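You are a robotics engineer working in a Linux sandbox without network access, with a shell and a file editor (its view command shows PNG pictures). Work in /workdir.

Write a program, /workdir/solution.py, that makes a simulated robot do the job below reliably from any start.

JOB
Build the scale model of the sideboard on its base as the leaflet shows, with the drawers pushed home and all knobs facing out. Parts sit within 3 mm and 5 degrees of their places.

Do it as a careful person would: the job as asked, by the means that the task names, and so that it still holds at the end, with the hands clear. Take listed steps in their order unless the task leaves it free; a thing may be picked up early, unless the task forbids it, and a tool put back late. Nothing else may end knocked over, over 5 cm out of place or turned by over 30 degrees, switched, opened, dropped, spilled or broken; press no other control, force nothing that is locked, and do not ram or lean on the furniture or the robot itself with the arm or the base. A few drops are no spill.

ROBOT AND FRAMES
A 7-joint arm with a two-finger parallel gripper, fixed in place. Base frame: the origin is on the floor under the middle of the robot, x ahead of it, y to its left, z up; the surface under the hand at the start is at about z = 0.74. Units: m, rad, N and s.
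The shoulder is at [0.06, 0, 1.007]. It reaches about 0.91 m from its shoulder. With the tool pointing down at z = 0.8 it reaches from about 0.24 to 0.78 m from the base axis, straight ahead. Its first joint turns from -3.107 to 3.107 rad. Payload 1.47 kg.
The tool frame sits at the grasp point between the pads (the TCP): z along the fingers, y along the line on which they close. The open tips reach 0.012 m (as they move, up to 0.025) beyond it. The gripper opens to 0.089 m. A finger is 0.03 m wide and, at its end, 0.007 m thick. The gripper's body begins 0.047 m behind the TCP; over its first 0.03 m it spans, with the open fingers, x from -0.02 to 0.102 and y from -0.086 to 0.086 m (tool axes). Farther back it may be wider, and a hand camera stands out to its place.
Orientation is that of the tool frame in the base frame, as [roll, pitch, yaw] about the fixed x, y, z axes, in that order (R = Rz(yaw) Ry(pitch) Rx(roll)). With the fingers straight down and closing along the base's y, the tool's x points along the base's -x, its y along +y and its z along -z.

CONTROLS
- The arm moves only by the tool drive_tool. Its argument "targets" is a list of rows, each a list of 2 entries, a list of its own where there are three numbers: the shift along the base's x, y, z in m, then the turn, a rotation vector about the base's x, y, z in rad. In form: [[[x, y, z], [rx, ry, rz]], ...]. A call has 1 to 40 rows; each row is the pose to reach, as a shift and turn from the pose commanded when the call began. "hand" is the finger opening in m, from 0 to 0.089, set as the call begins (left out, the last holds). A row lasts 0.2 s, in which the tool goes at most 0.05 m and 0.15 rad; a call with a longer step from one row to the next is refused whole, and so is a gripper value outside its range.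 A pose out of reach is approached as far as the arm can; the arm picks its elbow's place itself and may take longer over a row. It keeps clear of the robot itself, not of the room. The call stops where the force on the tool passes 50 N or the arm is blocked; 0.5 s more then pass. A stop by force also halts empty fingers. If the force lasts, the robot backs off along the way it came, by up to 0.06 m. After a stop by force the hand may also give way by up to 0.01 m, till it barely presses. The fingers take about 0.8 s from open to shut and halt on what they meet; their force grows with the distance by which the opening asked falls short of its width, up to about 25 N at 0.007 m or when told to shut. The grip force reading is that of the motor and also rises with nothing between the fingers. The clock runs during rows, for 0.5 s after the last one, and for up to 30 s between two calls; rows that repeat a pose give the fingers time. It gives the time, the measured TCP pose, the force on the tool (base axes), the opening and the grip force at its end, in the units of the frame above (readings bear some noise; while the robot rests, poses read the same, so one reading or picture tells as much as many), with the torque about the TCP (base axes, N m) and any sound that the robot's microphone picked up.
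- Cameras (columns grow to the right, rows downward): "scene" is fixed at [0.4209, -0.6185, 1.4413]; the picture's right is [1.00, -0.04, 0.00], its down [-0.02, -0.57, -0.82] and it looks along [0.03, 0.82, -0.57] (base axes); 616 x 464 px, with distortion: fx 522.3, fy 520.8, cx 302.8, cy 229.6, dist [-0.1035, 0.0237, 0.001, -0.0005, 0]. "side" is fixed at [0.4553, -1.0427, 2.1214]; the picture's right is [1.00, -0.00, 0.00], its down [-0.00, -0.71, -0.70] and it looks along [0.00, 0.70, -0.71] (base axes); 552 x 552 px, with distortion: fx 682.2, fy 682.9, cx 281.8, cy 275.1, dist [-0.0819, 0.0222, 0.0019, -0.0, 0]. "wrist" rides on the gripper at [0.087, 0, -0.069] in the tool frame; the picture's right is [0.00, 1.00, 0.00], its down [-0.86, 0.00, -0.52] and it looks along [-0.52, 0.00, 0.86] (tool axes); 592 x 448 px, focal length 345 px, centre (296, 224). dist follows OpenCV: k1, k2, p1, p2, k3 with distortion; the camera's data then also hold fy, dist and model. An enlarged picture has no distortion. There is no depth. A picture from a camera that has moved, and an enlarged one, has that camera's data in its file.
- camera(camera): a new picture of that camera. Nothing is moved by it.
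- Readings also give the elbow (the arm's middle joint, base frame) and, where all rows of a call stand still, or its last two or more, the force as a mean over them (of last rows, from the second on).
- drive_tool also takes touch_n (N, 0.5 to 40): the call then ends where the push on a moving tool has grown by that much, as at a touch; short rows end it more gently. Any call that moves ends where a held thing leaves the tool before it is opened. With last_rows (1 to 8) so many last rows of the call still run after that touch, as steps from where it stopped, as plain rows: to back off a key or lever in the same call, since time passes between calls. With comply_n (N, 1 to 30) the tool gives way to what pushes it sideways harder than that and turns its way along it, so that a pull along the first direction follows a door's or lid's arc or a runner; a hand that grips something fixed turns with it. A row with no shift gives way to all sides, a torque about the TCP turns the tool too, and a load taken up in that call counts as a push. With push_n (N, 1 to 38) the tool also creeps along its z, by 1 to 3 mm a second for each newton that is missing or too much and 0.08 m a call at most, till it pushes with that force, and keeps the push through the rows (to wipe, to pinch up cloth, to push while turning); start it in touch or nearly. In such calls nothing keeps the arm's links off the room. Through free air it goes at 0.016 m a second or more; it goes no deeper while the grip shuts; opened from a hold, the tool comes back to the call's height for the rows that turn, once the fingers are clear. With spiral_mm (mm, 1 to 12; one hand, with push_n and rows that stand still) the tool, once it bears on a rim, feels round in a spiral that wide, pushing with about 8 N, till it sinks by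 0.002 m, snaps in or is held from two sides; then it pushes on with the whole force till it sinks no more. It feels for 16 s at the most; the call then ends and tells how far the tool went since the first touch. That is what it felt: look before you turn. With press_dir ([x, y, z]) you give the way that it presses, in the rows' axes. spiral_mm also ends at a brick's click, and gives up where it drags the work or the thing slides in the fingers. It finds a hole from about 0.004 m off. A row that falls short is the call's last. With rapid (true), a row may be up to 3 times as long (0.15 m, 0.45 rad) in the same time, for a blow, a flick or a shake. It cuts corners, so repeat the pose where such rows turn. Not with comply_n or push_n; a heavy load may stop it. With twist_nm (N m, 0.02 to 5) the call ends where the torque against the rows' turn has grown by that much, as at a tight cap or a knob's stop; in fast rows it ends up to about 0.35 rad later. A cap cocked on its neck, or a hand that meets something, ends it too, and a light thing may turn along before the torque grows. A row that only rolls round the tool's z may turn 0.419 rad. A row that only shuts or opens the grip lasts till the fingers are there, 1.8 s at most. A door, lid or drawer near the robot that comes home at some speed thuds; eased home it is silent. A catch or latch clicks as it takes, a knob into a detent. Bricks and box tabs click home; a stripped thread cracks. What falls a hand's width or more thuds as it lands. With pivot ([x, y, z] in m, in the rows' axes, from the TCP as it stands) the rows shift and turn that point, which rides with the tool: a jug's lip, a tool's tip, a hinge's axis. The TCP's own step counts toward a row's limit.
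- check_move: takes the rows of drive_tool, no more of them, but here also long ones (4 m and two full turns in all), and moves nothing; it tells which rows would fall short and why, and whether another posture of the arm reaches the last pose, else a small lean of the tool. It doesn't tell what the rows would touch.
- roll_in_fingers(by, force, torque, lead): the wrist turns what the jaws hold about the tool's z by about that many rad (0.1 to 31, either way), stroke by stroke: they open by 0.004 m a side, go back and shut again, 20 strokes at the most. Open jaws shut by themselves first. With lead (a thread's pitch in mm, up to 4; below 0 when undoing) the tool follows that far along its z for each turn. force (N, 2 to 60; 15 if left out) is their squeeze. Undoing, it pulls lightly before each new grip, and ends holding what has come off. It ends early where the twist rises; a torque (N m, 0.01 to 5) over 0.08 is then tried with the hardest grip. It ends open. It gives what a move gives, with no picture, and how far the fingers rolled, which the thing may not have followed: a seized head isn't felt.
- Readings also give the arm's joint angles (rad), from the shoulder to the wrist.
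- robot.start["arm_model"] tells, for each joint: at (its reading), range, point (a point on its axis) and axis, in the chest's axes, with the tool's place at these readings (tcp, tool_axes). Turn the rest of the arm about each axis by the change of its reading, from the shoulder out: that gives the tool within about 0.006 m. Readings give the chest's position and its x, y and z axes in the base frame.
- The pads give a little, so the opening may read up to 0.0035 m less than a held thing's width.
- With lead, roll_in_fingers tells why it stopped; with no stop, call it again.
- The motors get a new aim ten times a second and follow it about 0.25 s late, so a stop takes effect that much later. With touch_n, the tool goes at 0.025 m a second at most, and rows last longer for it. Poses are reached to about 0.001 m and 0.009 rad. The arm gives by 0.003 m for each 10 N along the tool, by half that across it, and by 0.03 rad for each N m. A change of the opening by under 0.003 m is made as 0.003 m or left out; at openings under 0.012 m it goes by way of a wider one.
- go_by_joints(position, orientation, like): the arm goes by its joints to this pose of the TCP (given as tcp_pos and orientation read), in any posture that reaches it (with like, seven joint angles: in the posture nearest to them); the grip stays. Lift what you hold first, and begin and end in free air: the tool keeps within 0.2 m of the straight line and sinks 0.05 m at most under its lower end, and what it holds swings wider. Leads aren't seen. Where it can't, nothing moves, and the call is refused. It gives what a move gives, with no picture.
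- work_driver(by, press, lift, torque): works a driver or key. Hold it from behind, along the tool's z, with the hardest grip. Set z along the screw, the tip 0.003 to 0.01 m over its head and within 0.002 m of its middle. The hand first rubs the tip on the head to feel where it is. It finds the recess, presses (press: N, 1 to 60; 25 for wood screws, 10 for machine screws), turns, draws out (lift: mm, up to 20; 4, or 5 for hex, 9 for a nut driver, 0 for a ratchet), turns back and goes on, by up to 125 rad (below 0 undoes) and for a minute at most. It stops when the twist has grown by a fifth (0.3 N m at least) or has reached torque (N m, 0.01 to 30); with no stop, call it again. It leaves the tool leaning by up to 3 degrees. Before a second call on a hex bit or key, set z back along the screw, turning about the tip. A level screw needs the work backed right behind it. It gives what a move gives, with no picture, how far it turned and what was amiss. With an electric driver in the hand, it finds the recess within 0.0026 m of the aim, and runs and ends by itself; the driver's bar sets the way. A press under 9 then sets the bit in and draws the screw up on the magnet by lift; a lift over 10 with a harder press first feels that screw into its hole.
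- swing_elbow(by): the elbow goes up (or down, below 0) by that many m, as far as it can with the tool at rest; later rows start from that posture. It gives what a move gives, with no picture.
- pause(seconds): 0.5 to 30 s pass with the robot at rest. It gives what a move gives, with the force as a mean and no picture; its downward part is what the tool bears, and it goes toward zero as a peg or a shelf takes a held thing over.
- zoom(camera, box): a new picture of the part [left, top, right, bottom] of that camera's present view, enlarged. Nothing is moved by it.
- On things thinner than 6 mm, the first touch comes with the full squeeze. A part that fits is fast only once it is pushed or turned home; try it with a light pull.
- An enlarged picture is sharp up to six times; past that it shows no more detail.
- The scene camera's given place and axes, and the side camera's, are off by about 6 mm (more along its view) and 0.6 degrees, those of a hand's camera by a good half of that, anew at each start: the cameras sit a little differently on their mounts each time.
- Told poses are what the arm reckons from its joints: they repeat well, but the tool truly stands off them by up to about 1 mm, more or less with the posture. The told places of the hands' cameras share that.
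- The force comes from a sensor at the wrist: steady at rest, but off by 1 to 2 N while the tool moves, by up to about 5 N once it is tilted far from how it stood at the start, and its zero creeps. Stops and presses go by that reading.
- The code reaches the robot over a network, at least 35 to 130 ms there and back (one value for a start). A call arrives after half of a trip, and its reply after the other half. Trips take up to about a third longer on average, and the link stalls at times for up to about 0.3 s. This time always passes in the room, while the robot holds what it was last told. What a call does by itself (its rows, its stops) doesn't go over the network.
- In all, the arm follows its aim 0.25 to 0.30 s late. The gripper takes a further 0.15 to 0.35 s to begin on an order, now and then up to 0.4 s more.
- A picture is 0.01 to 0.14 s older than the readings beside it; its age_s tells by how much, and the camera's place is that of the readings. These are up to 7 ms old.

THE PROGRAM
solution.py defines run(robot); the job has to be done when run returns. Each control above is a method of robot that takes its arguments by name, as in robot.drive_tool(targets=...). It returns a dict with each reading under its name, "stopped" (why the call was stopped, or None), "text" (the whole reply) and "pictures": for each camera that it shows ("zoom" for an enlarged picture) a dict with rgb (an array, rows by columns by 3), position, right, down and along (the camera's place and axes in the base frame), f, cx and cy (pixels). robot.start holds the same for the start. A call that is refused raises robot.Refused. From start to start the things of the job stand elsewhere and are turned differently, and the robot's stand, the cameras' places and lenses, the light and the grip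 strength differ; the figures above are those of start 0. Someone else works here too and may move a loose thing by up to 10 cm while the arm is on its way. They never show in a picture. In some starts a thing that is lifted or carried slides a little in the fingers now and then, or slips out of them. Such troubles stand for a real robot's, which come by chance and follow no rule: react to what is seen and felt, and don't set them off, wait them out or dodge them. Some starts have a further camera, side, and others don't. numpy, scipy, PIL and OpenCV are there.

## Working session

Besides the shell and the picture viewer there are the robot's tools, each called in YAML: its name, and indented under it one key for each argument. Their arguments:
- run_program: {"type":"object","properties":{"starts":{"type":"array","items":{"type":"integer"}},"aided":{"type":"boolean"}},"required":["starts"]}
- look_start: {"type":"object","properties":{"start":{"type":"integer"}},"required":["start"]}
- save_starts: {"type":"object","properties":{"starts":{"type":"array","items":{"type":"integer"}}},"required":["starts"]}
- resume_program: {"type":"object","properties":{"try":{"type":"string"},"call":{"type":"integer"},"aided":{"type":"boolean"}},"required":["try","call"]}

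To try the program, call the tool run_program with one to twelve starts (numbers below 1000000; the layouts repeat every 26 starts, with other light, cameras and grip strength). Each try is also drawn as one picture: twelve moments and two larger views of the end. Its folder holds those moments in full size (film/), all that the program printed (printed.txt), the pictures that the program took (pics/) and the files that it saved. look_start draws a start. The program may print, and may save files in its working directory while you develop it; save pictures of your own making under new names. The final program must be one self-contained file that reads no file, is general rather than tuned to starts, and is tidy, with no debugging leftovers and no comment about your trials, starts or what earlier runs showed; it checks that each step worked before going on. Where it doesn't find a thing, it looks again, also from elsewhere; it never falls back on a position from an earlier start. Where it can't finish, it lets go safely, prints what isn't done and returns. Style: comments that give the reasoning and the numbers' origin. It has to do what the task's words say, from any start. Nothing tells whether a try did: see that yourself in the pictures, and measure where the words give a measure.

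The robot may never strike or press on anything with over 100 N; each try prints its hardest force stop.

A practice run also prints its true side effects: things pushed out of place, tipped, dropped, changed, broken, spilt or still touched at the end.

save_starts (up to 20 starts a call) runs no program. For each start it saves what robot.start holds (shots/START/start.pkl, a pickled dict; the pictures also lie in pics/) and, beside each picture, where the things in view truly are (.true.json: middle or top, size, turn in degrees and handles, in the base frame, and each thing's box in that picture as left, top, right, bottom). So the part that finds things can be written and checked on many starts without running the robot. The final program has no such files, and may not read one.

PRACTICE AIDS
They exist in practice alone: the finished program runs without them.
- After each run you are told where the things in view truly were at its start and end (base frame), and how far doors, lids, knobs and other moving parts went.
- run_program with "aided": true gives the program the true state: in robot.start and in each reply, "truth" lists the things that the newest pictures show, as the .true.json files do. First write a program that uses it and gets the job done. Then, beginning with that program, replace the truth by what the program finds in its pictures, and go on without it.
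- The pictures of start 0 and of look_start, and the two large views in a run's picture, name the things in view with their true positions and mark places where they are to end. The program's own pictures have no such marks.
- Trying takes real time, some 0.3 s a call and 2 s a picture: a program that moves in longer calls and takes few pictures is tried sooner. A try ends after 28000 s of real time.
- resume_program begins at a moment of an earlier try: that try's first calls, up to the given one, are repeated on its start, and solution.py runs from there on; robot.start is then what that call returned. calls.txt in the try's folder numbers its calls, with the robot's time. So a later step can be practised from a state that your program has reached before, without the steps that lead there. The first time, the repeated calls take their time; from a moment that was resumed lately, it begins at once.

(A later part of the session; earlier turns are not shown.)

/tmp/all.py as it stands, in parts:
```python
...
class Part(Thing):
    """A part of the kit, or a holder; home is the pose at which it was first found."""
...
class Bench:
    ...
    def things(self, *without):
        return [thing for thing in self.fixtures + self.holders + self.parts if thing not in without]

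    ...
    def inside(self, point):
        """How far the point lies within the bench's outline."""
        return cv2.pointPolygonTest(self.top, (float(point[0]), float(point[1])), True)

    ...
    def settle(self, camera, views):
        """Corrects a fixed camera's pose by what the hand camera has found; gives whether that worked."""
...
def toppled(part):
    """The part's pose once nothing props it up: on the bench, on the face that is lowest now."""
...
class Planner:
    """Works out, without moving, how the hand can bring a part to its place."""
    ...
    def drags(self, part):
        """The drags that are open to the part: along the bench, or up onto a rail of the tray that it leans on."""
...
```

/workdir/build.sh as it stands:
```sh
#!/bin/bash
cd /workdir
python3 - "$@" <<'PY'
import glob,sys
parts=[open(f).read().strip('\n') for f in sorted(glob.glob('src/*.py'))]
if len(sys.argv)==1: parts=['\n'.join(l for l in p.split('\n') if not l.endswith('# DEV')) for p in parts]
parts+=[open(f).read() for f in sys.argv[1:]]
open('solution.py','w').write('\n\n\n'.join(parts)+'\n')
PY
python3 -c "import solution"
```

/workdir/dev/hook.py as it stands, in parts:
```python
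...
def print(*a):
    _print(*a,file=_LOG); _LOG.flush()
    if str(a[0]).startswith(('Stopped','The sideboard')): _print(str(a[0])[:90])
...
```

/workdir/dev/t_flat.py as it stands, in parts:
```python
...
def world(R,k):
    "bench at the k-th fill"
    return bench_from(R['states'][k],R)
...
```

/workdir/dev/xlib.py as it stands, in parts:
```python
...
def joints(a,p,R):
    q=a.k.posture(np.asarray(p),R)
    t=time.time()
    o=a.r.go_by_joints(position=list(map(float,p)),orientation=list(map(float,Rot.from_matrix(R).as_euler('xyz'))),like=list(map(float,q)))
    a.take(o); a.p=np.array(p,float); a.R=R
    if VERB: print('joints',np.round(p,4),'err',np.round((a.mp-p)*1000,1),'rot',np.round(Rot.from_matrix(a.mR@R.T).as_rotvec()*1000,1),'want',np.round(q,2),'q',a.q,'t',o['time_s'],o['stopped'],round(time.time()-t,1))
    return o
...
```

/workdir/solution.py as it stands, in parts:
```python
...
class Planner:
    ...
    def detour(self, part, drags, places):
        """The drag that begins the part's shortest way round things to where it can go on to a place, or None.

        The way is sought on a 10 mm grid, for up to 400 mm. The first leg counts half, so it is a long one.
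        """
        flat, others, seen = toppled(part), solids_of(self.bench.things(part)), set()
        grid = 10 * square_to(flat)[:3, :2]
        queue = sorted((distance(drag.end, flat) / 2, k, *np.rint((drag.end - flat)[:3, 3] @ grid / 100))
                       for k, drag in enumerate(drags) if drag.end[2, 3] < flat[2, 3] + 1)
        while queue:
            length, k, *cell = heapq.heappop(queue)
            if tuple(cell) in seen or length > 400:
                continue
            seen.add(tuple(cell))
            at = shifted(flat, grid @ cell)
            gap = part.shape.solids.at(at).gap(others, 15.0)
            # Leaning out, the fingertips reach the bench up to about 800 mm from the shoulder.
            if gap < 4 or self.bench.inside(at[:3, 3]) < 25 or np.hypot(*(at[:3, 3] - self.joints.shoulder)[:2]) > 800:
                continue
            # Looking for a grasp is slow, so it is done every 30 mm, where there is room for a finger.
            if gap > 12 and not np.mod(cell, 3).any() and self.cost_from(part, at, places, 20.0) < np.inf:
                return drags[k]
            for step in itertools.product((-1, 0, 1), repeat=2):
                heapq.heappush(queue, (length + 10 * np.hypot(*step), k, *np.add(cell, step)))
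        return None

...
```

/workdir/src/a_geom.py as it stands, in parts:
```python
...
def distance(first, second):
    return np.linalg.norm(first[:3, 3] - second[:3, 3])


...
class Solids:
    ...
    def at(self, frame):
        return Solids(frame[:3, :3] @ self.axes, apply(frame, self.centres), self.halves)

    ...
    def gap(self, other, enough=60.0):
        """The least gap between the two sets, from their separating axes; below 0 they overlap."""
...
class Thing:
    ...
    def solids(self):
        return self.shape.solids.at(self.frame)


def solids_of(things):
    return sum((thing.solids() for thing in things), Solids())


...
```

```bash
cd /workdir && cat > dev/t_tmp.py <<'EOF'
from dev.t_shelf3 import *
c=next(c for c in FAR if c[0]==1); b,tray=world(c,ORDER[2:])
local=settle(W,-45,0,0,ORDER[2:]); part=Part(W,tray.frame@local); b.parts.append(part)
pl=Planner(b.arm.joints,b)
for d in pl.drags(part):
    print(round(distance(d.end,part.frame)),(d.end-toppled(part))[:3,3].round(),np.hypot(*(d.end[:3,3]-pl.joints.shoulder)[:2]).round(),part.shape.solids.at(d.end).gap(solids_of(b.things(part))),b.inside(d.end[:3,3]))
EOF
dev/py -m dev.t_tmp
```

```text
120 [-93.  76.   0.] 818.0 14.499999999999972 138.5344439801859
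120 [-93.  76.   0.] 818.0 14.499999999999972 138.5344439801859
160 [-124.  101.    0.] 843.0 54.50000000000003 98.74880064844619
160 [-124.  101.    0.] 843.0 54.50000000000003 98.74880064844619
```

```bash
cd /workdir && cat > /tmp/e.py <<'EOF'
from dev.ed import *
sub(F,"# Leaning out, the fingertips reach the bench up to about 800 mm from the shoulder.","# Leaning out, the fingertips reach a part whose middle is up to about 850 mm from the shoulder.")
sub(F,"self.joints.shoulder)[:2]) > 800:","self.joints.shoulder)[:2]) > 850:")
EOF
PYTHONPATH=. python3 /tmp/e.py; timeout 100 dev/py -u -m dev.t_shelf4 | grep -E "L1 |NONE"; timeout 240 dev/py -m dev.t_flat3 11,25,27,35,42,48;  dev/py -m dev.t_flat | tail -1; ./build.sh; for f in src/*.py; do awk 'length>120 && !/# DEV$/ {print FILENAME":"NR}' $f; done; grep -c -E "DEV|pickle|_print" solution.py
```

```text
L23 (-45,0) left 1 tilt -0: NONE (3s)
L24 (-47,18) left 1 tilt 20: PULL 38 | NONE (5s)
L24 (-40,84) left 1 tilt -22: NONE (2s)
L24 (-45,0) left 1 tilt -0: NONE (3s)
L1 (-47,18) left 1 tilt 20: drag 30 z21 | stage w56 r3 p45 d12 c5.1 | place w56 r0 p0 d10 c0.2 (5s)
L1 (-40,84) left 1 tilt -22: drag 37 z21 | stage w56 r3 p45 d12 c5.1 | place w56 r0 p0 d10 c0.2 (8s)
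L1 (-45,0) left 1 tilt -0: drag 120 z3 | drag 65 z3 | place w56 r0 p30 d5 c3.0 (13s)
L19 (-45,0) left 1 tilt -0: NONE (4s)
23
11 L11 wide backboard at [ 506. -571.] r=763: drag 65 5s | drag 120 8s | ledge w89 d3 c4.0 3s | place SCOOP35 w4 d16 c0.0 0s
25 L2 narrow backboard at [832.  25.] r=832: drag 65 13s | drag 65 14s | drag 90 14s | drag 65 13s | ledge w68 d3 c3.0 5s | place SCOOP48 w4 d16 c0.0 0s
27 L4 wide backboard at [810. 100.] r=816: clear drawer 605 10s | drag 120 10s | ledge w89 d3 c4.0 4s | place SCOOP35 w4 d16 c0.4 0s
35 L12 wide backboard at [797. 248.] r=835: NONE 8s
42 L21 wide backboard at [745. 168.] r=764: drag 30 8s | drag 90 9s | drag 90 8s | ledge w89 d3 c4.0 5s | place SCOOP48 w4 d16 c0.0 0s
48 L2 wide backboard at [821. 101.] r=827: drag 65 11s | drag 160 14s | drag 90 13s | drag 65 11s | ledge w89 d3 c4.0 6s | place SCOOP48 w4 d16 c0.0 0s
drag 120 11s | drag 45 17s | ledge w89 d3 c4.0 9s | place SCOOP48 w4 d16 c0.0 0s
0
```

```bash
cd /workdir && rm -rf /tmp/src_v16 && cp -r src /tmp/src_v16 && cp solution.py /tmp/solution_v16_plain.py && ls runs | grep -E "start31[0-9][0-9]" | wc -l
```

```text
0
```

run_program:
  starts: [3101,3103,3105,3107,3109,3111,3113,3115,3117,3119,3121,3123]

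```text
start 3101: the program ran to its end; ended at 972 s after 627 calls; force stops 0; side effects: none; picture: runs/067_start3101/film.png
truly, at the start (base frame, m): model end middle [0.121, 0.438, 0.8], turned -50.0 degrees; model divider middle [0.092, 0.473, 0.8], turned -50.0 degrees; model divider middle [0.151, 0.402, 0.8], turned -50.0 degrees; model divider middle [0.21, 0.332, 0.8], turned -50.0 degrees; model end middle [0.181, 0.367, 0.8], turned 130.0 degrees; wide model shelf middle [0.268, 0.524, 0.761], turned -22.0 degrees; wide model backboard middle [0.712, 0.015, 0.793], turned -41.0 degrees; narrow model shelf middle [0.369, 0.484, 0.761], turned -22.0 degrees; narrow model backboard middle [0.663, -0.042, 0.793], turned -41.0 degrees; narrow model shelf middle [0.405, 0.572, 0.761], turned -22.0 degrees; narrow model backboard middle [0.687, -0.013, 0.793], turned -41.0 degrees; wide model shelf middle [0.304, 0.613, 0.761], turned -22.0 degrees; wide model backboard middle [0.737, 0.044, 0.793], turned -41.0 degrees; model drawer middle [0.744, -0.22, 0.76], turned -116.0 degrees; model drawer middle [0.824, -0.09, 0.76], turned -50.0 degrees; model drawer middle [0.879, 0.041, 0.76], turned 85.0 degrees
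truly, at the end (base frame, m): model end middle [0.398, 0.359, 0.817], turned -45.0 degrees; model divider middle [0.469, 0.288, 0.817], turned -45.0 degrees; model divider middle [0.52, 0.237, 0.817], turned -45.0 degrees; model divider middle [0.571, 0.186, 0.817], turned -45.0 degrees; model end middle [0.642, 0.116, 0.817], turned 135.0 degrees; wide model shelf middle [0.434, 0.324, 0.817], turned -45.0 degrees; wide model backboard middle [0.458, 0.349, 0.817], turned -45.0 degrees; narrow model shelf middle [0.495, 0.263, 0.817], turned -45.0 degrees; narrow model backboard middle [0.52, 0.287, 0.817], turned -45.0 degrees; narrow model shelf middle [0.546, 0.212, 0.817], turned -45.0 degrees; narrow model backboard middle [0.571, 0.236, 0.817], turned -45.0 degrees; wide model shelf middle [0.607, 0.15, 0.817], turned -45.0 degrees; wide model backboard middle [0.632, 0.175, 0.817], turned -45.0 degrees; model drawer middle [0.489, 0.257, 0.792], turned -45.0 degrees; model drawer middle [0.539, 0.206, 0.792], turned -45.0 degrees; model drawer middle [0.489, 0.257, 0.84], turned -45.0 degrees
The sideboard is built.

start 3103: the program ran to its end; ended at 948 s after 630 calls; force stops 0; side effects: none; picture: runs/067_start3103/film.png
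truly, at the start (base frame, m): model end middle [0.036, 0.49, 0.8], turned -39.0 degrees; model divider middle [0.001, 0.519, 0.8], turned -39.0 degrees; model divider middle [0.072, 0.461, 0.8], turned -39.0 degrees; model divider middle [0.143, 0.402, 0.8], turned -39.0 degrees; model end middle [0.108, 0.431, 0.8], turned 141.0 degrees; wide model shelf middle [0.097, 0.589, 0.761], turned -43.0 degrees; wide model backboard middle [0.608, 0.067, 0.793], turned -71.0 degrees; narrow model shelf middle [0.177, 0.514, 0.761], turned -43.0 degrees; narrow model backboard middle [0.536, 0.043, 0.793], turned -71.0 degrees; narrow model shelf middle [0.243, 0.584, 0.761], turned -43.0 degrees; narrow model backboard middle [0.572, 0.055, 0.793], turned -71.0 degrees; wide model shelf middle [0.163, 0.659, 0.761], turned -43.0 degrees; wide model backboard middle [0.644, 0.079, 0.793], turned -71.0 degrees; model drawer middle [0.706, -0.098, 0.76], turned -48.0 degrees; model drawer middle [0.724, 0.215, 0.76], turned 132.0 degrees; model drawer middle [0.842, 0.064, 0.76], turned -154.0 degrees
truly, at the end (base frame, m): model end middle [0.292, 0.465, 0.817], turned -45.0 degrees; model divider middle [0.465, 0.292, 0.817], turned -45.0 degrees; model divider middle [0.414, 0.343, 0.817], turned -45.0 degrees; model divider middle [0.363, 0.394, 0.817], turned -45.0 degrees; model end middle [0.536, 0.222, 0.817], turned 135.0 degrees; wide model shelf middle [0.327, 0.43, 0.817], turned -45.0 degrees; wide model backboard middle [0.526, 0.281, 0.817], turned 135.0 degrees; narrow model shelf middle [0.389, 0.369, 0.817], turned -45.0 degrees; narrow model backboard middle [0.464, 0.343, 0.817], turned 135.0 degrees; narrow model shelf middle [0.44, 0.318,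 0.817], turned -45.0 degrees; narrow model backboard middle [0.414, 0.394, 0.817], turned 135.0 degrees; wide model shelf middle [0.501, 0.256, 0.817], turned -45.0 degrees; wide model backboard middle [0.352, 0.455, 0.817], turned 135.0 degrees; model drawer middle [0.383, 0.363, 0.792], turned -45.0 degrees; model drawer middle [0.434, 0.312, 0.792], turned -45.0 degrees; model drawer middle [0.383, 0.363, 0.84], turned -45.0 degrees
The sideboard is built.

start 3105: the program ran to its end; ended at 2196 s after 1080 calls; force stops 0; side effects: model door on the floor; picture: runs/067_start3105/film.png
truly, at the start (base frame, m): model end middle [0.351, 0.313, 0.8], turned -96.0 degrees; model divider middle [0.356, 0.359, 0.8], turned -96.0 degrees; model divider middle [0.346, 0.267, 0.8], turned -96.0 degrees; model divider middle [0.337, 0.176, 0.8], turned -96.0 degrees; model end middle [0.342, 0.221, 0.8], turned 84.0 degrees; wide model shelf middle [0.492, 0.306, 0.761], turned -84.0 degrees; wide model backboard middle [0.446, -0.392, 0.793], turned -100.0 degrees; narrow model shelf middle [0.503, 0.197, 0.761], turned -84.0 degrees; narrow model backboard middle [0.371, -0.379, 0.793], turned -100.0 degrees; narrow model shelf middle [0.599, 0.207, 0.761], turned -84.0 degrees; narrow model backboard middle [0.409, -0.385, 0.793], turned -100.0 degrees; wide model shelf middle [0.588, 0.315, 0.761], turned -84.0 degrees; wide model backboard middle [0.483, -0.399, 0.793], turned -100.0 degrees; model drawer middle [0.586, -0.625, 0.76], turned -90.0 degrees; model drawer middle [0.411, -0.53, 0.76], turned 103.0 degrees; model drawer middle [0.645, -0.507, 0.76], turned -78.0 degrees
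truly, at the end (base frame, m): model end middle [0.485, 0.072, 0.817], turned -90.0 degrees; model divider middle [0.486, -0.028, 0.817], turned -90.0 degrees; model divider middle [0.486, -0.1, 0.817], turned -90.0 degrees; model divider middle [0.486, -0.172, 0.817], turned -90.0 degrees; model end middle [0.486, -0.272, 0.817], turned 90.0 degrees; wide model shelf middle [0.485, 0.023, 0.817], turned -90.0 degrees; wide model backboard middle [0.521, -0.223, 0.817], turned 90.0 degrees; narrow model shelf middle [0.486, -0.064, 0.817], turned -90.0 degrees; narrow model backboard middle [0.521, -0.136, 0.817], turned 90.0 degrees; narrow model shelf middle [0.486, -0.136, 0.817], turned -90.0 degrees; narrow model backboard middle [0.521, -0.064, 0.817], turned 90.0 degrees; wide model shelf middle [0.486, -0.223, 0.817], turned -90.0 degrees; wide model backboard middle [0.52, 0.023, 0.817], turned 90.0 degrees; model drawer middle [0.477, -0.136, 0.792], turned -90.0 degrees; model drawer middle [0.478, -0.064, 0.792], turned -90.0 degrees; model drawer middle [0.477, -0.064, 0.84], turned -90.0 degrees
Trying again: the part slipped out of the fingers.
Leaving this place for now: the door is lost.
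Trying again: the door is not where it was.
Leaving this place for now: the door is lost.
Trying again: the door is not where it was.
Leaving this place for now: the door is lost.
Stopped: step 7 of the leaflet cannot be finished. Not in place: door, top plank, top plank.

start 3107: the program ran to its end; ended at 980 s after 636 calls; force stops 0; side effects: none; picture: runs/067_start3107/film.png
truly, at the start (base frame, m): model end middle [0.116, 0.454, 0.8], turned -52.0 degrees; model divider middle [0.088, 0.489, 0.8], turned -52.0 degrees; model divider middle [0.145, 0.417, 0.8], turned -52.0 degrees; model divider middle [0.202, 0.345, 0.8], turned -52.0 degrees; model end middle [0.174, 0.381, 0.8], turned 128.0 degrees; wide model shelf middle [0.213, 0.513, 0.761], turned -47.0 degrees; wide model backboard middle [0.727, 0.052, 0.793], turned -59.0 degrees; narrow model shelf middle [0.287, 0.433, 0.761], turned -47.0 degrees; narrow model backboard middle [0.661, 0.013, 0.793], turned -59.0 degrees; narrow model shelf middle [0.357, 0.498, 0.761], turned -47.0 degrees; narrow model backboard middle [0.694, 0.033, 0.793], turned -59.0 degrees; wide model shelf middle [0.283, 0.578, 0.761], turned -47.0 degrees; wide model backboard middle [0.759, 0.072, 0.793], turned -59.0 degrees; model drawer middle [0.702, -0.176, 0.76], turned -105.0 degrees; model drawer middle [0.854, -0.011, 0.76], turned -154.0 degrees; model drawer middle [0.781, 0.196, 0.76], turned -130.0 degrees
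truly, at the end (base frame, m): model end middle [0.363, 0.394, 0.817], turned -45.0 degrees; model divider middle [0.434, 0.323, 0.817], turned -45.0 degrees; model divider middle [0.485, 0.272, 0.817], turned -45.0 degrees; model divider middle [0.536, 0.221, 0.817], turned -45.0 degrees; model end middle [0.606, 0.151, 0.817], turned 135.0 degrees; wide model shelf middle [0.398, 0.36, 0.817], turned -45.0 degrees; wide model backboard middle [0.597, 0.21, 0.817], turned 135.0 degrees; narrow model shelf middle [0.46, 0.298, 0.817], turned -45.0 degrees; narrow model backboard middle [0.535, 0.271, 0.817], turned 134.0 degrees; narrow model shelf middle [0.51, 0.247, 0.817], turned -45.0 degrees; narrow model backboard middle [0.484, 0.323, 0.817], turned 135.0 degrees; wide model shelf middle [0.572, 0.185, 0.817], turned -45.0 degrees; wide model backboard middle [0.423, 0.384, 0.817], turned 135.0 degrees; model drawer middle [0.454, 0.292, 0.792], turned -45.0 degrees; model drawer middle [0.453, 0.292, 0.84], turned -45.0 degrees; model drawer middle [0.504, 0.241, 0.792], turned -45.0 degrees
The sideboard is built.

start 3109: the program ran to its end; ended at 989 s after 620 calls; force stops 0; side effects: none; picture: runs/067_start3109/film.png
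truly, at the start (base frame, m): model end middle [0.015, 0.549, 0.8], turned -59.0 degrees; model divider middle [-0.008, 0.588, 0.8], turned -59.0 degrees; model divider middle [0.039, 0.509, 0.8], turned -59.0 degrees; model divider middle [0.085, 0.43, 0.8], turned -59.0 degrees; model end middle [0.062, 0.469, 0.8], turned 121.0 degrees; wide model shelf middle [0.155, 0.652, 0.761], turned -38.0 degrees; wide model backboard middle [0.658, 0.118, 0.793], turned -53.0 degrees; narrow model shelf middle [0.24, 0.584, 0.761], turned -38.0 degrees; narrow model backboard middle [0.597, 0.072, 0.793], turned -53.0 degrees; narrow model shelf middle [0.3, 0.659, 0.761], turned -38.0 degrees; narrow model backboard middle [0.628, 0.095, 0.793], turned -53.0 degrees; wide model shelf middle [0.215, 0.727, 0.761], turned -38.0 degrees; wide model backboard middle [0.688, 0.141, 0.793], turned -53.0 degrees; model drawer middle [0.632, -0.09, 0.76], turned -123.0 degrees; model drawer middle [0.764, 0.204, 0.76], turned -43.0 degrees; model drawer middle [0.881, 0.124, 0.76], turned -142.0 degrees
truly, at the end (base frame, m): model end middle [0.292, 0.465, 0.817], turned -45.0 degrees; model divider middle [0.363, 0.394, 0.817], turned -45.0 degrees; model divider middle [0.414, 0.343, 0.817], turned -45.0 degrees; model divider middle [0.465, 0.292, 0.817], turned -45.0 degrees; model end middle [0.536, 0.222, 0.817], turned 135.0 degrees; wide model shelf middle [0.327, 0.431, 0.817], turned -45.0 degrees; wide model backboard middle [0.526, 0.281, 0.817], turned 135.0 degrees; narrow model shelf middle [0.389, 0.369, 0.817], turned -45.0 degrees; narrow model backboard middle [0.464, 0.343, 0.817], turned 135.0 degrees; narrow model shelf middle [0.44, 0.318, 0.817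], turned -45.0 degrees; narrow model backboard middle [0.413, 0.394, 0.817], turned 135.0 degrees; wide model shelf middle [0.501, 0.257, 0.817], turned -45.0 degrees; wide model backboard middle [0.352, 0.455, 0.817], turned 135.0 degrees; model drawer middle [0.382, 0.364, 0.792], turned -45.0 degrees; model drawer middle [0.433, 0.312, 0.792], turned -45.0 degrees; model drawer middle [0.383, 0.363, 0.84], turned -45.0 degrees
The sideboard is built.

start 3111: the program ran to its end; ended at 3569 s after 1770 calls; force stops 0; side effects: none; picture: runs/067_start3111/film.png
truly, at the start (base frame, m): model end middle [0.028, 0.549, 0.8], turned -56.0 degrees; model divider middle [0.003, 0.587, 0.8], turned -56.0 degrees; model divider middle [0.054, 0.511, 0.8], turned -56.0 degrees; model divider middle [0.106, 0.434, 0.8], turned -56.0 degrees; model end middle [0.08, 0.472, 0.8], turned 124.0 degrees; wide model shelf middle [0.201, 0.667, 0.761], turned -26.0 degrees; wide model backboard middle [0.619, 0.095, 0.793], turned -58.0 degrees; narrow model shelf middle [0.298, 0.618, 0.761], turned -26.0 degrees; narrow model backboard middle [0.555, 0.054, 0.793], turned -58.0 degrees; narrow model shelf middle [0.341, 0.704, 0.761], turned -26.0 degrees; narrow model backboard middle [0.587, 0.074, 0.793], turned -58.0 degrees; wide model shelf middle [0.243, 0.753, 0.761], turned -26.0 degrees; wide model backboard middle [0.651, 0.115, 0.793], turned -58.0 degrees; model drawer middle [0.694, -0.09, 0.76], turned -66.0 degrees; model drawer middle [0.747, 0.162, 0.76], turned 36.0 degrees; model drawer middle [0.839, 0.059, 0.76], turned 55.0 degrees
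truly, at the end (base frame, m): model end middle [0.292, 0.465, 0.817], turned -45.0 degrees; model divider middle [0.363, 0.394, 0.817], turned -45.0 degrees; model divider middle [0.414, 0.343, 0.817], turned -45.0 degrees; model divider middle [0.465, 0.292, 0.817], turned -45.0 degrees; model end middle [0.536, 0.222, 0.817], turned 135.0 degrees; wide model shelf middle [0.327, 0.43, 0.817], turned -45.0 degrees; wide model backboard middle [0.526, 0.281, 0.817], turned 135.0 degrees; narrow model shelf middle [0.389, 0.369, 0.817], turned -45.0 degrees; narrow model backboard middle [0.464, 0.342, 0.817], turned 135.0 degrees; narrow model shelf middle [0.44, 0.318, 0.817], turned -45.0 degrees; narrow model backboard middle [0.414, 0.394, 0.817], turned 135.0 degrees; wide model shelf middle [0.502, 0.256, 0.817], turned -45.0 degrees; wide model backboard middle [0.352, 0.455, 0.817], turned 135.0 degrees; model drawer middle [0.383, 0.363, 0.792], turned -45.0 degrees; model drawer middle [0.433, 0.312, 0.792], turned -45.0 degrees; model drawer middle [0.383, 0.363, 0.84], turned -45.0 degrees
Trying again: the part slipped out of the fingers.
Leaving this place for now: the top plank is lost.
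Trying again: the narrow shelf is not in its place.
Leaving this place for now: the narrow shelf is lost.
Trying again: the drawer is not in its place.
Leaving this place for now: the drawer is lost.
Trying again: the top plank is not where it was.
Leaving this place for now: the top plank is lost.
Trying again: the narrow shelf is not in its place.
Leaving this place for now: the narrow shelf is lost.
Trying again: the drawer is not in its place.
Leaving this place for now: the drawer is lost.
Trying again: the top plank is not where it was.
Leaving this place for now: the top plank is lost.
Stopped: step 8 of the leaflet cannot be finished. Not in place: narrow shelf, drawer, top plank.

start 3113: the program ran to its end; ended at 902 s after 603 calls; force stops 0; side effects: none; picture: runs/067_start3113/film.png
truly, at the start (base frame, m): model end middle [0.015, 0.631, 0.8], turned -51.0 degrees; model divider middle [-0.014, 0.666, 0.8], turned -51.0 degrees; model divider middle [0.044, 0.595, 0.8], turned -51.0 degrees; model divider middle [0.102, 0.524, 0.8], turned -51.0 degrees; model end middle [0.074, 0.559, 0.8], turned 129.0 degrees; wide model shelf middle [0.155, 0.762, 0.761], turned -72.0 degrees; wide model backboard middle [0.613, 0.217, 0.793], turned -44.0 degrees; narrow model shelf middle [0.189, 0.658, 0.761], turned -72.0 degrees; narrow model backboard middle [0.56, 0.162, 0.793], turned -44.0 degrees; narrow model shelf middle [0.28, 0.687, 0.761], turned -72.0 degrees; narrow model backboard middle [0.586, 0.189, 0.793], turned -44.0 degrees; wide model shelf middle [0.247, 0.791, 0.761], turned -72.0 degrees; wide model backboard middle [0.639, 0.244, 0.793], turned -44.0 degrees; model drawer middle [0.615, -0.031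, 0.76], turned 59.0 degrees; model drawer middle [0.675, 0.366, 0.76], turned -27.0 degrees; model drawer middle [0.671, 0.078, 0.76], turned -157.0 degrees
truly, at the end (base frame, m): model end middle [0.292, 0.535, 0.817], turned -45.0 degrees; model divider middle [0.363, 0.465, 0.817], turned -45.0 degrees; model divider middle [0.414, 0.414, 0.817], turned -45.0 degrees; model divider middle [0.465, 0.363, 0.817], turned -45.0 degrees; model end middle [0.535, 0.292, 0.817], turned 135.0 degrees; wide model shelf middle [0.327, 0.501, 0.817], turned -45.0 degrees; wide model backboard middle [0.351, 0.526, 0.817], turned -45.0 degrees; narrow model shelf middle [0.389, 0.439, 0.817], turned -45.0 degrees; narrow model backboard middle [0.413, 0.465, 0.817], turned -45.0 degrees; narrow model shelf middle [0.439, 0.389, 0.817], turned -45.0 degrees; narrow model backboard middle [0.464, 0.414, 0.817], turned -45.0 degrees; wide model shelf middle [0.501, 0.327, 0.817], turned -45.0 degrees; wide model backboard middle [0.525, 0.352, 0.817], turned -45.0 degrees; model drawer middle [0.382, 0.433, 0.792], turned -45.0 degrees; model drawer middle [0.382, 0.433, 0.84], turned -45.0 degrees; model drawer middle [0.434, 0.382, 0.792], turned -45.0 degrees
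The sideboard is built.

start 3115: the program ran to its end; ended at 1124 s after 702 calls; force stops 0; side effects: none; picture: runs/067_start3115/film.png
truly, at the start (base frame, m): model end middle [0.153, 0.49, 0.8], turned -43.0 degrees; model divider middle [0.12, 0.521, 0.8], turned -43.0 degrees; model divider middle [0.187, 0.458, 0.8], turned -43.0 degrees; model divider middle [0.254, 0.395, 0.8], turned -43.0 degrees; model end middle [0.221, 0.426, 0.8], turned 137.0 degrees; wide model shelf middle [0.313, 0.58, 0.761], turned -20.0 degrees; wide model backboard middle [0.712, 0.036, 0.793], turned -50.0 degrees; narrow model shelf middle [0.416, 0.543, 0.761], turned -20.0 degrees; narrow model backboard middle [0.654, -0.013, 0.793], turned -50.0 degrees; narrow model shelf middle [0.448, 0.633, 0.761], turned -20.0 degrees; narrow model backboard middle [0.683, 0.012, 0.793], turned -50.0 degrees; wide model shelf middle [0.345, 0.67, 0.761], turned -20.0 degrees; wide model backboard middle [0.741, 0.061, 0.793], turned -50.0 degrees; model drawer middle [0.89, -0.083, 0.76], turned -172.0 degrees; model drawer middle [0.889, 0.111, 0.76], turned -177.0 degrees; model drawer middle [0.758, -0.167, 0.76], turned 81.0 degrees
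truly, at the end (base frame, m): model end middle [0.434, 0.394, 0.817], turned -45.0 degrees; model divider middle [0.606, 0.222, 0.817], turned -45.0 degrees; model divider middle [0.555, 0.273, 0.817], turned -45.0 degrees; model divider middle [0.504, 0.323, 0.817], turned -45.0 degrees; model end middle [0.677, 0.151, 0.817], turned 135.0 degrees; wide model shelf middle [0.468, 0.359, 0.817], turned -45.0 degrees; wide model backboard middle [0.667, 0.211, 0.817], turned 135.0 degrees; narrow model shelf middle [0.53, 0.298, 0.817], turned -45.0 degrees; narrow model backboard middle [0.605, 0.272, 0.817], turned 135.0 degrees; narrow model shelf middle [0.581, 0.248, 0.817], turned -45.0 degrees; narrow model backboard middle [0.555, 0.323, 0.817], turned 135.0 degrees; wide model shelf middle [0.643, 0.186, 0.817], turned -45.0 degrees; wide model backboard middle [0.493, 0.384, 0.817], turned 135.0 degrees; model drawer middle [0.575, 0.241, 0.792], turned -45.0 degrees; model drawer middle [0.524, 0.292, 0.84], turned -45.0 degrees; model drawer middle [0.524, 0.292, 0.792], turned -45.0 degrees
Trying again: the part slipped out of the fingers.
The sideboard is built.

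start 3117: the program ran to its end; ended at 2426 s after 1286 calls; force stops 0; side effects: model base tipped; picture: runs/067_start3117/film.png
truly, at the start (base frame, m): model end middle [0.066, 0.609, 0.8], turned -39.0 degrees; model divider middle [0.031, 0.638, 0.8], turned -39.0 degrees; model divider middle [0.102, 0.58, 0.8], turned -39.0 degrees; model divider middle [0.174, 0.523, 0.8], turned -39.0 degrees; model end middle [0.139, 0.551, 0.8], turned 141.0 degrees; wide model shelf middle [0.182, 0.726, 0.761], turned -51.0 degrees; wide model backboard middle [0.649, 0.261, 0.793], turned -45.0 degrees; narrow model shelf middle [0.251, 0.641, 0.761], turned -51.0 degrees; narrow model backboard middle [0.596, 0.207, 0.793], turned -45.0 degrees; narrow model shelf middle [0.325, 0.701, 0.761], turned -51.0 degrees; narrow model backboard middle [0.622, 0.234, 0.793], turned -45.0 degrees; wide model shelf middle [0.257, 0.786, 0.761], turned -51.0 degrees; wide model backboard middle [0.676, 0.288, 0.793], turned -45.0 degrees; model drawer middle [0.694, 0.079, 0.76], turned -49.0 degrees; model drawer middle [0.744, 0.172, 0.76], turned 47.0 degrees; model drawer middle [0.777, 0.317, 0.76], turned 72.0 degrees
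truly, at the end (base frame, m): model end middle [0.28, 0.524, 0.82], turned -45.0 degrees; model divider middle [0.451, 0.351, 0.819], turned -47.0 degrees; model divider middle [0.401, 0.402, 0.82], turned -45.0 degrees; model divider middle [0.35, 0.453, 0.82], turned -45.0 degrees; model end middle [0.523, 0.28, 0.82], turned 135.0 degrees; wide model shelf middle [0.314, 0.489, 0.819], turned 135.0 degrees; wide model backboard middle [0.332, 0.507, 0.845], turned -45.0 degrees; narrow model shelf middle [0.375, 0.428, 0.819], turned -45.0 degrees; narrow model backboard middle [0.393, 0.445, 0.845], turned -45.0 degrees; narrow model shelf middle [0.426, 0.377, 0.819], turned -46.0 degrees; narrow model backboard middle [0.44, 0.391, 0.848], turned -46.0 degrees; wide model shelf middle [0.487, 0.315, 0.819], turned -44.0 degrees; wide model backboard middle [0.506, 0.332, 0.845], turned -45.0 degrees; model drawer middle [0.378, 0.431, 0.783], turned -46.0 degrees; model drawer middle [0.431, 0.381, 0.784], turned -46.0 degrees; model drawer middle [0.336, 0.383, 0.777], turned -42.0 degrees
Trying again: the fingers did not close on the door.
Trying again: the door is the wrong way round.
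Trying again: the fingers met something on their way to the door.
Trying again: the fingers met something on their way to the door.
Trying again: the fingers met something on their way to the door.
Trying again: the fingers met something on their way to the door.
Trying again: the fingers met something on their way to the door.
Leaving this place for now: the fingers met something on their way to the door.
Trying again: the fingers met something on their way to the door.
Trying again: the fingers met something on their way to the door.
Trying again: the fingers met something on their way to the door.
Trying again: the fingers met something on their way to the door.
Trying again: the door is the wrong way round.
Trying again: the fingers met something on their way to the door.
Leaving this place for now: the fingers met something on their way to the door.
Trying again: the fingers met something on their way to the door.
Trying again: the part slipped out of the fingers.
Leaving this place for now: a part that was seated has gone.
Stopped: step 7 of the leaflet cannot be finished. Not in place: end, end, divider, divider, divider, wide shelf, wide shelf, narrow shelf, wide backboard, wide backboard, narrow backboard, narrow backboard, drawer, drawer, drawer, door, door, top plank, top plank.

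start 3119: the program ran to its end; ended at 1019 s after 638 calls; force stops 0; side effects: none; picture: runs/067_start3119/film.png
truly, at the start (base frame, m): model end middle [0.035, 0.503, 0.8], turned -28.0 degrees; model divider middle [-0.006, 0.524, 0.8], turned -28.0 degrees; model divider middle [0.076, 0.481, 0.8], turned -28.0 degrees; model divider middle [0.157, 0.438, 0.8], turned -28.0 degrees; model end middle [0.117, 0.46, 0.8], turned 152.0 degrees; wide model shelf middle [0.159, 0.638, 0.761], turned -33.0 degrees; wide model backboard middle [0.615, 0.121, 0.793], turned -48.0 degrees; narrow model shelf middle [0.25, 0.578, 0.761], turned -33.0 degrees; narrow model backboard middle [0.558, 0.07, 0.793], turned -48.0 degrees; narrow model shelf middle [0.303, 0.658, 0.761], turned -33.0 degrees; narrow model backboard middle [0.586, 0.095, 0.793], turned -48.0 degrees; wide model shelf middle [0.212, 0.718, 0.761], turned -33.0 degrees; wide model backboard middle [0.643, 0.146, 0.793], turned -48.0 degrees; model drawer middle [0.626, -0.071, 0.76], turned -39.0 degrees; model drawer middle [0.743, -0.022, 0.76], turned 166.0 degrees; model drawer middle [0.879, 0.18, 0.76], turned 38.0 degrees
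truly, at the end (base frame, m): model end middle [0.292, 0.465, 0.817], turned -45.0 degrees; model divider middle [0.465, 0.292, 0.817], turned -45.0 degrees; model divider middle [0.414, 0.343, 0.817], turned -45.0 degrees; model divider middle [0.363, 0.394, 0.817], turned -45.0 degrees; model end middle [0.536, 0.222, 0.817], turned 135.0 degrees; wide model shelf middle [0.327, 0.43, 0.817], turned -45.0 degrees; wide model backboard middle [0.526, 0.281, 0.817], turned 135.0 degrees; narrow model shelf middle [0.389, 0.369, 0.817], turned -45.0 degrees; narrow model backboard middle [0.464, 0.343, 0.817], turned 135.0 degrees; narrow model shelf middle [0.44, 0.318, 0.817], turned -45.0 degrees; narrow model backboard middle [0.413, 0.394, 0.817], turned 135.0 degrees; wide model shelf middle [0.502, 0.256, 0.817], turned -45.0 degrees; wide model backboard middle [0.351, 0.455, 0.817], turned 135.0 degrees; model drawer middle [0.383, 0.363, 0.792], turned -45.0 degrees; model drawer middle [0.433, 0.312, 0.792], turned -45.0 degrees; model drawer middle [0.383, 0.363, 0.84], turned -45.0 degrees
Trying again: the drawer is not where it was.
The sideboard is built.

start 3121: the program ran to its end; ended at 968 s after 632 calls; force stops 0; side effects: none; picture: runs/067_start3121/film.png
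truly, at the start (base frame, m): model end middle [0.015, 0.581, 0.8], turned -41.0 degrees; model divider middle [-0.02, 0.611, 0.8], turned -41.0 degrees; model divider middle [0.05, 0.55, 0.8], turned -41.0 degrees; model divider middle [0.119, 0.49, 0.8], turned -41.0 degrees; model end middle [0.085, 0.52, 0.8], turned 139.0 degrees; wide model shelf middle [0.156, 0.706, 0.761], turned -39.0 degrees; wide model backboard middle [0.637, 0.251, 0.793], turned -37.0 degrees; narrow model shelf middle [0.241, 0.638, 0.761], turned -39.0 degrees; narrow model backboard middle [0.591, 0.19, 0.793], turned -37.0 degrees; narrow model shelf middle [0.301, 0.713, 0.761], turned -39.0 degrees; narrow model backboard middle [0.614, 0.22, 0.793], turned -37.0 degrees; wide model shelf middle [0.216, 0.781, 0.761], turned -39.0 degrees; wide model backboard middle [0.659, 0.281, 0.793], turned -37.0 degrees; model drawer middle [0.684, 0.084, 0.76], turned 51.0 degrees; model drawer middle [0.74, 0.34, 0.76], turned -37.0 degrees; model drawer middle [0.844, 0.137, 0.76], turned -44.0 degrees
truly, at the end (base frame, m): model end middle [0.292, 0.536, 0.817], turned -45.0 degrees; model divider middle [0.465, 0.363, 0.817], turned 135.0 degrees; model divider middle [0.414, 0.414, 0.817], turned -45.0 degrees; model divider middle [0.363, 0.465, 0.817], turned -45.0 degrees; model end middle [0.536, 0.292, 0.817], turned 135.0 degrees; wide model shelf middle [0.327, 0.501, 0.817], turned -45.0 degrees; wide model backboard middle [0.352, 0.526, 0.817], turned -45.0 degrees; narrow model shelf middle [0.389, 0.44, 0.817], turned -45.0 degrees; narrow model backboard middle [0.414, 0.464, 0.817], turned -45.0 degrees; narrow model shelf middle [0.439, 0.389, 0.817], turned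 -45.0 degrees; narrow model backboard middle [0.465, 0.413, 0.817], turned -45.0 degrees; wide model shelf middle [0.501, 0.327, 0.817], turned -45.0 degrees; wide model backboard middle [0.526, 0.352, 0.817], turned -45.0 degrees; model drawer middle [0.383, 0.434, 0.792], turned -45.0 degrees; model drawer middle [0.433, 0.383, 0.792], turned -45.0 degrees; model drawer middle [0.383, 0.433, 0.84], turned -45.0 degrees
The sideboard is built.

start 3123: the program ran to its end; ended at 925 s after 600 calls; force stops 0; side effects: none; picture: runs/067_start3123/film.png
truly, at the start (base frame, m): model end middle [0.366, 0.269, 0.8], turned -88.0 degrees; model divider middle [0.365, 0.314, 0.8], turned -88.0 degrees; model divider middle [0.367, 0.222, 0.8], turned -88.0 degrees; model divider middle [0.37, 0.13, 0.8], turned -88.0 degrees; model end middle [0.369, 0.176, 0.8], turned 92.0 degrees; wide model shelf middle [0.554, 0.325, 0.761], turned -113.0 degrees; wide model backboard middle [0.448, -0.39, 0.793], turned -90.0 degrees; narrow model shelf middle [0.511, 0.225, 0.761], turned -113.0 degrees; narrow model backboard middle [0.372, -0.39, 0.793], turned -90.0 degrees; narrow model shelf middle [0.6, 0.188, 0.761], turned -113.0 degrees; narrow model backboard middle [0.41, -0.39, 0.793], turned -90.0 degrees; wide model shelf middle [0.642, 0.288, 0.761], turned -113.0 degrees; wide model backboard middle [0.486, -0.391, 0.793], turned -90.0 degrees; model drawer middle [0.59, -0.358, 0.76], turned 113.0 degrees; model drawer middle [0.442, -0.566, 0.76], turned 73.0 degrees; model drawer middle [0.678, -0.521, 0.76], turned 150.0 degrees
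truly, at the end (base frame, m): model end middle [0.486, 0.072, 0.817], turned -90.0 degrees; model divider middle [0.485, -0.172, 0.817], turned -90.0 degrees; model divider middle [0.485, -0.1, 0.817], turned -90.0 degrees; model divider middle [0.485, -0.028, 0.817], turned -90.0 degrees; model end middle [0.485, -0.272, 0.817], turned 90.0 degrees; wide model shelf middle [0.486, 0.023, 0.817], turned -90.0 degrees; wide model backboard middle [0.521, 0.023, 0.817], turned -90.0 degrees; narrow model shelf middle [0.486, -0.064, 0.817], turned -90.0 degrees; narrow model backboard middle [0.521, -0.064, 0.817], turned -90.0 degrees; narrow model shelf middle [0.486, -0.136, 0.817], turned -90.0 degrees; narrow model backboard middle [0.521, -0.136, 0.817], turned -90.0 degrees; wide model shelf middle [0.485, -0.223, 0.817], turned -90.0 degrees; wide model backboard middle [0.521, -0.223, 0.817], turned -90.0 degrees; model drawer middle [0.477, -0.064, 0.792], turned -90.0 degrees; model drawer middle [0.477, -0.136, 0.792], turned -90.0 degrees; model drawer middle [0.477, -0.064, 0.84], turned -90.0 degrees
The sideboard is built.
```

```bash
cd /workdir && cmp solution.py /tmp/solution_v16_plain.py && echo same; for n in 3105 3111 3117; do echo "== $n"; ls runs/067_start$n/film | tr '\n' ' '; echo; done; ls -l --time-style=full-iso runs/067_start*/printed.txt | awk '{print $7,$9}'
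```

```text
same
== 3105
00_0s.png 01_61s.png 02_134s.png 03_220s.png 04_349s.png 05_480s.png 06_746s.png 07_994s.png 08_1241s.png 09_1551s.png 10_1854s.png 11_2196s.png 
== 3111
00_0s.png 01_95s.png 02_159s.png 03_328s.png 04_518s.png 05_806s.png 06_1121s.png 07_1407s.png 08_1766s.png 09_2442s.png 10_3024s.png 11_3569s.png 
== 3117
00_0s.png 01_47s.png 02_140s.png 03_227s.png 04_359s.png 05_548s.png 06_762s.png 07_993s.png 08_1283s.png 09_1599s.png 10_2010s.png 11_2426s.png 
21:10:20.396131255 runs/067_start3101/printed.txt
21:10:18.780131315 runs/067_start3103/printed.txt
21:27:45.492092487 runs/067_start3105/printed.txt
21:10:51.208130112 runs/067_start3107/printed.txt
21:11:02.416129696 runs/067_start3109/printed.txt
21:49:56.028043130 runs/067_start3111/printed.txt
21:10:04.648131839 runs/067_start3113/printed.txt
21:13:32.376124134 runs/067_start3115/printed.txt
21:30:54.360085481 runs/067_start3117/printed.txt
21:11:49.156127963 runs/067_start3119/printed.txt
21:10:11.816131573 runs/067_start3121/printed.txt
21:09:36.164132896 runs/067_start3123/printed.txt
```

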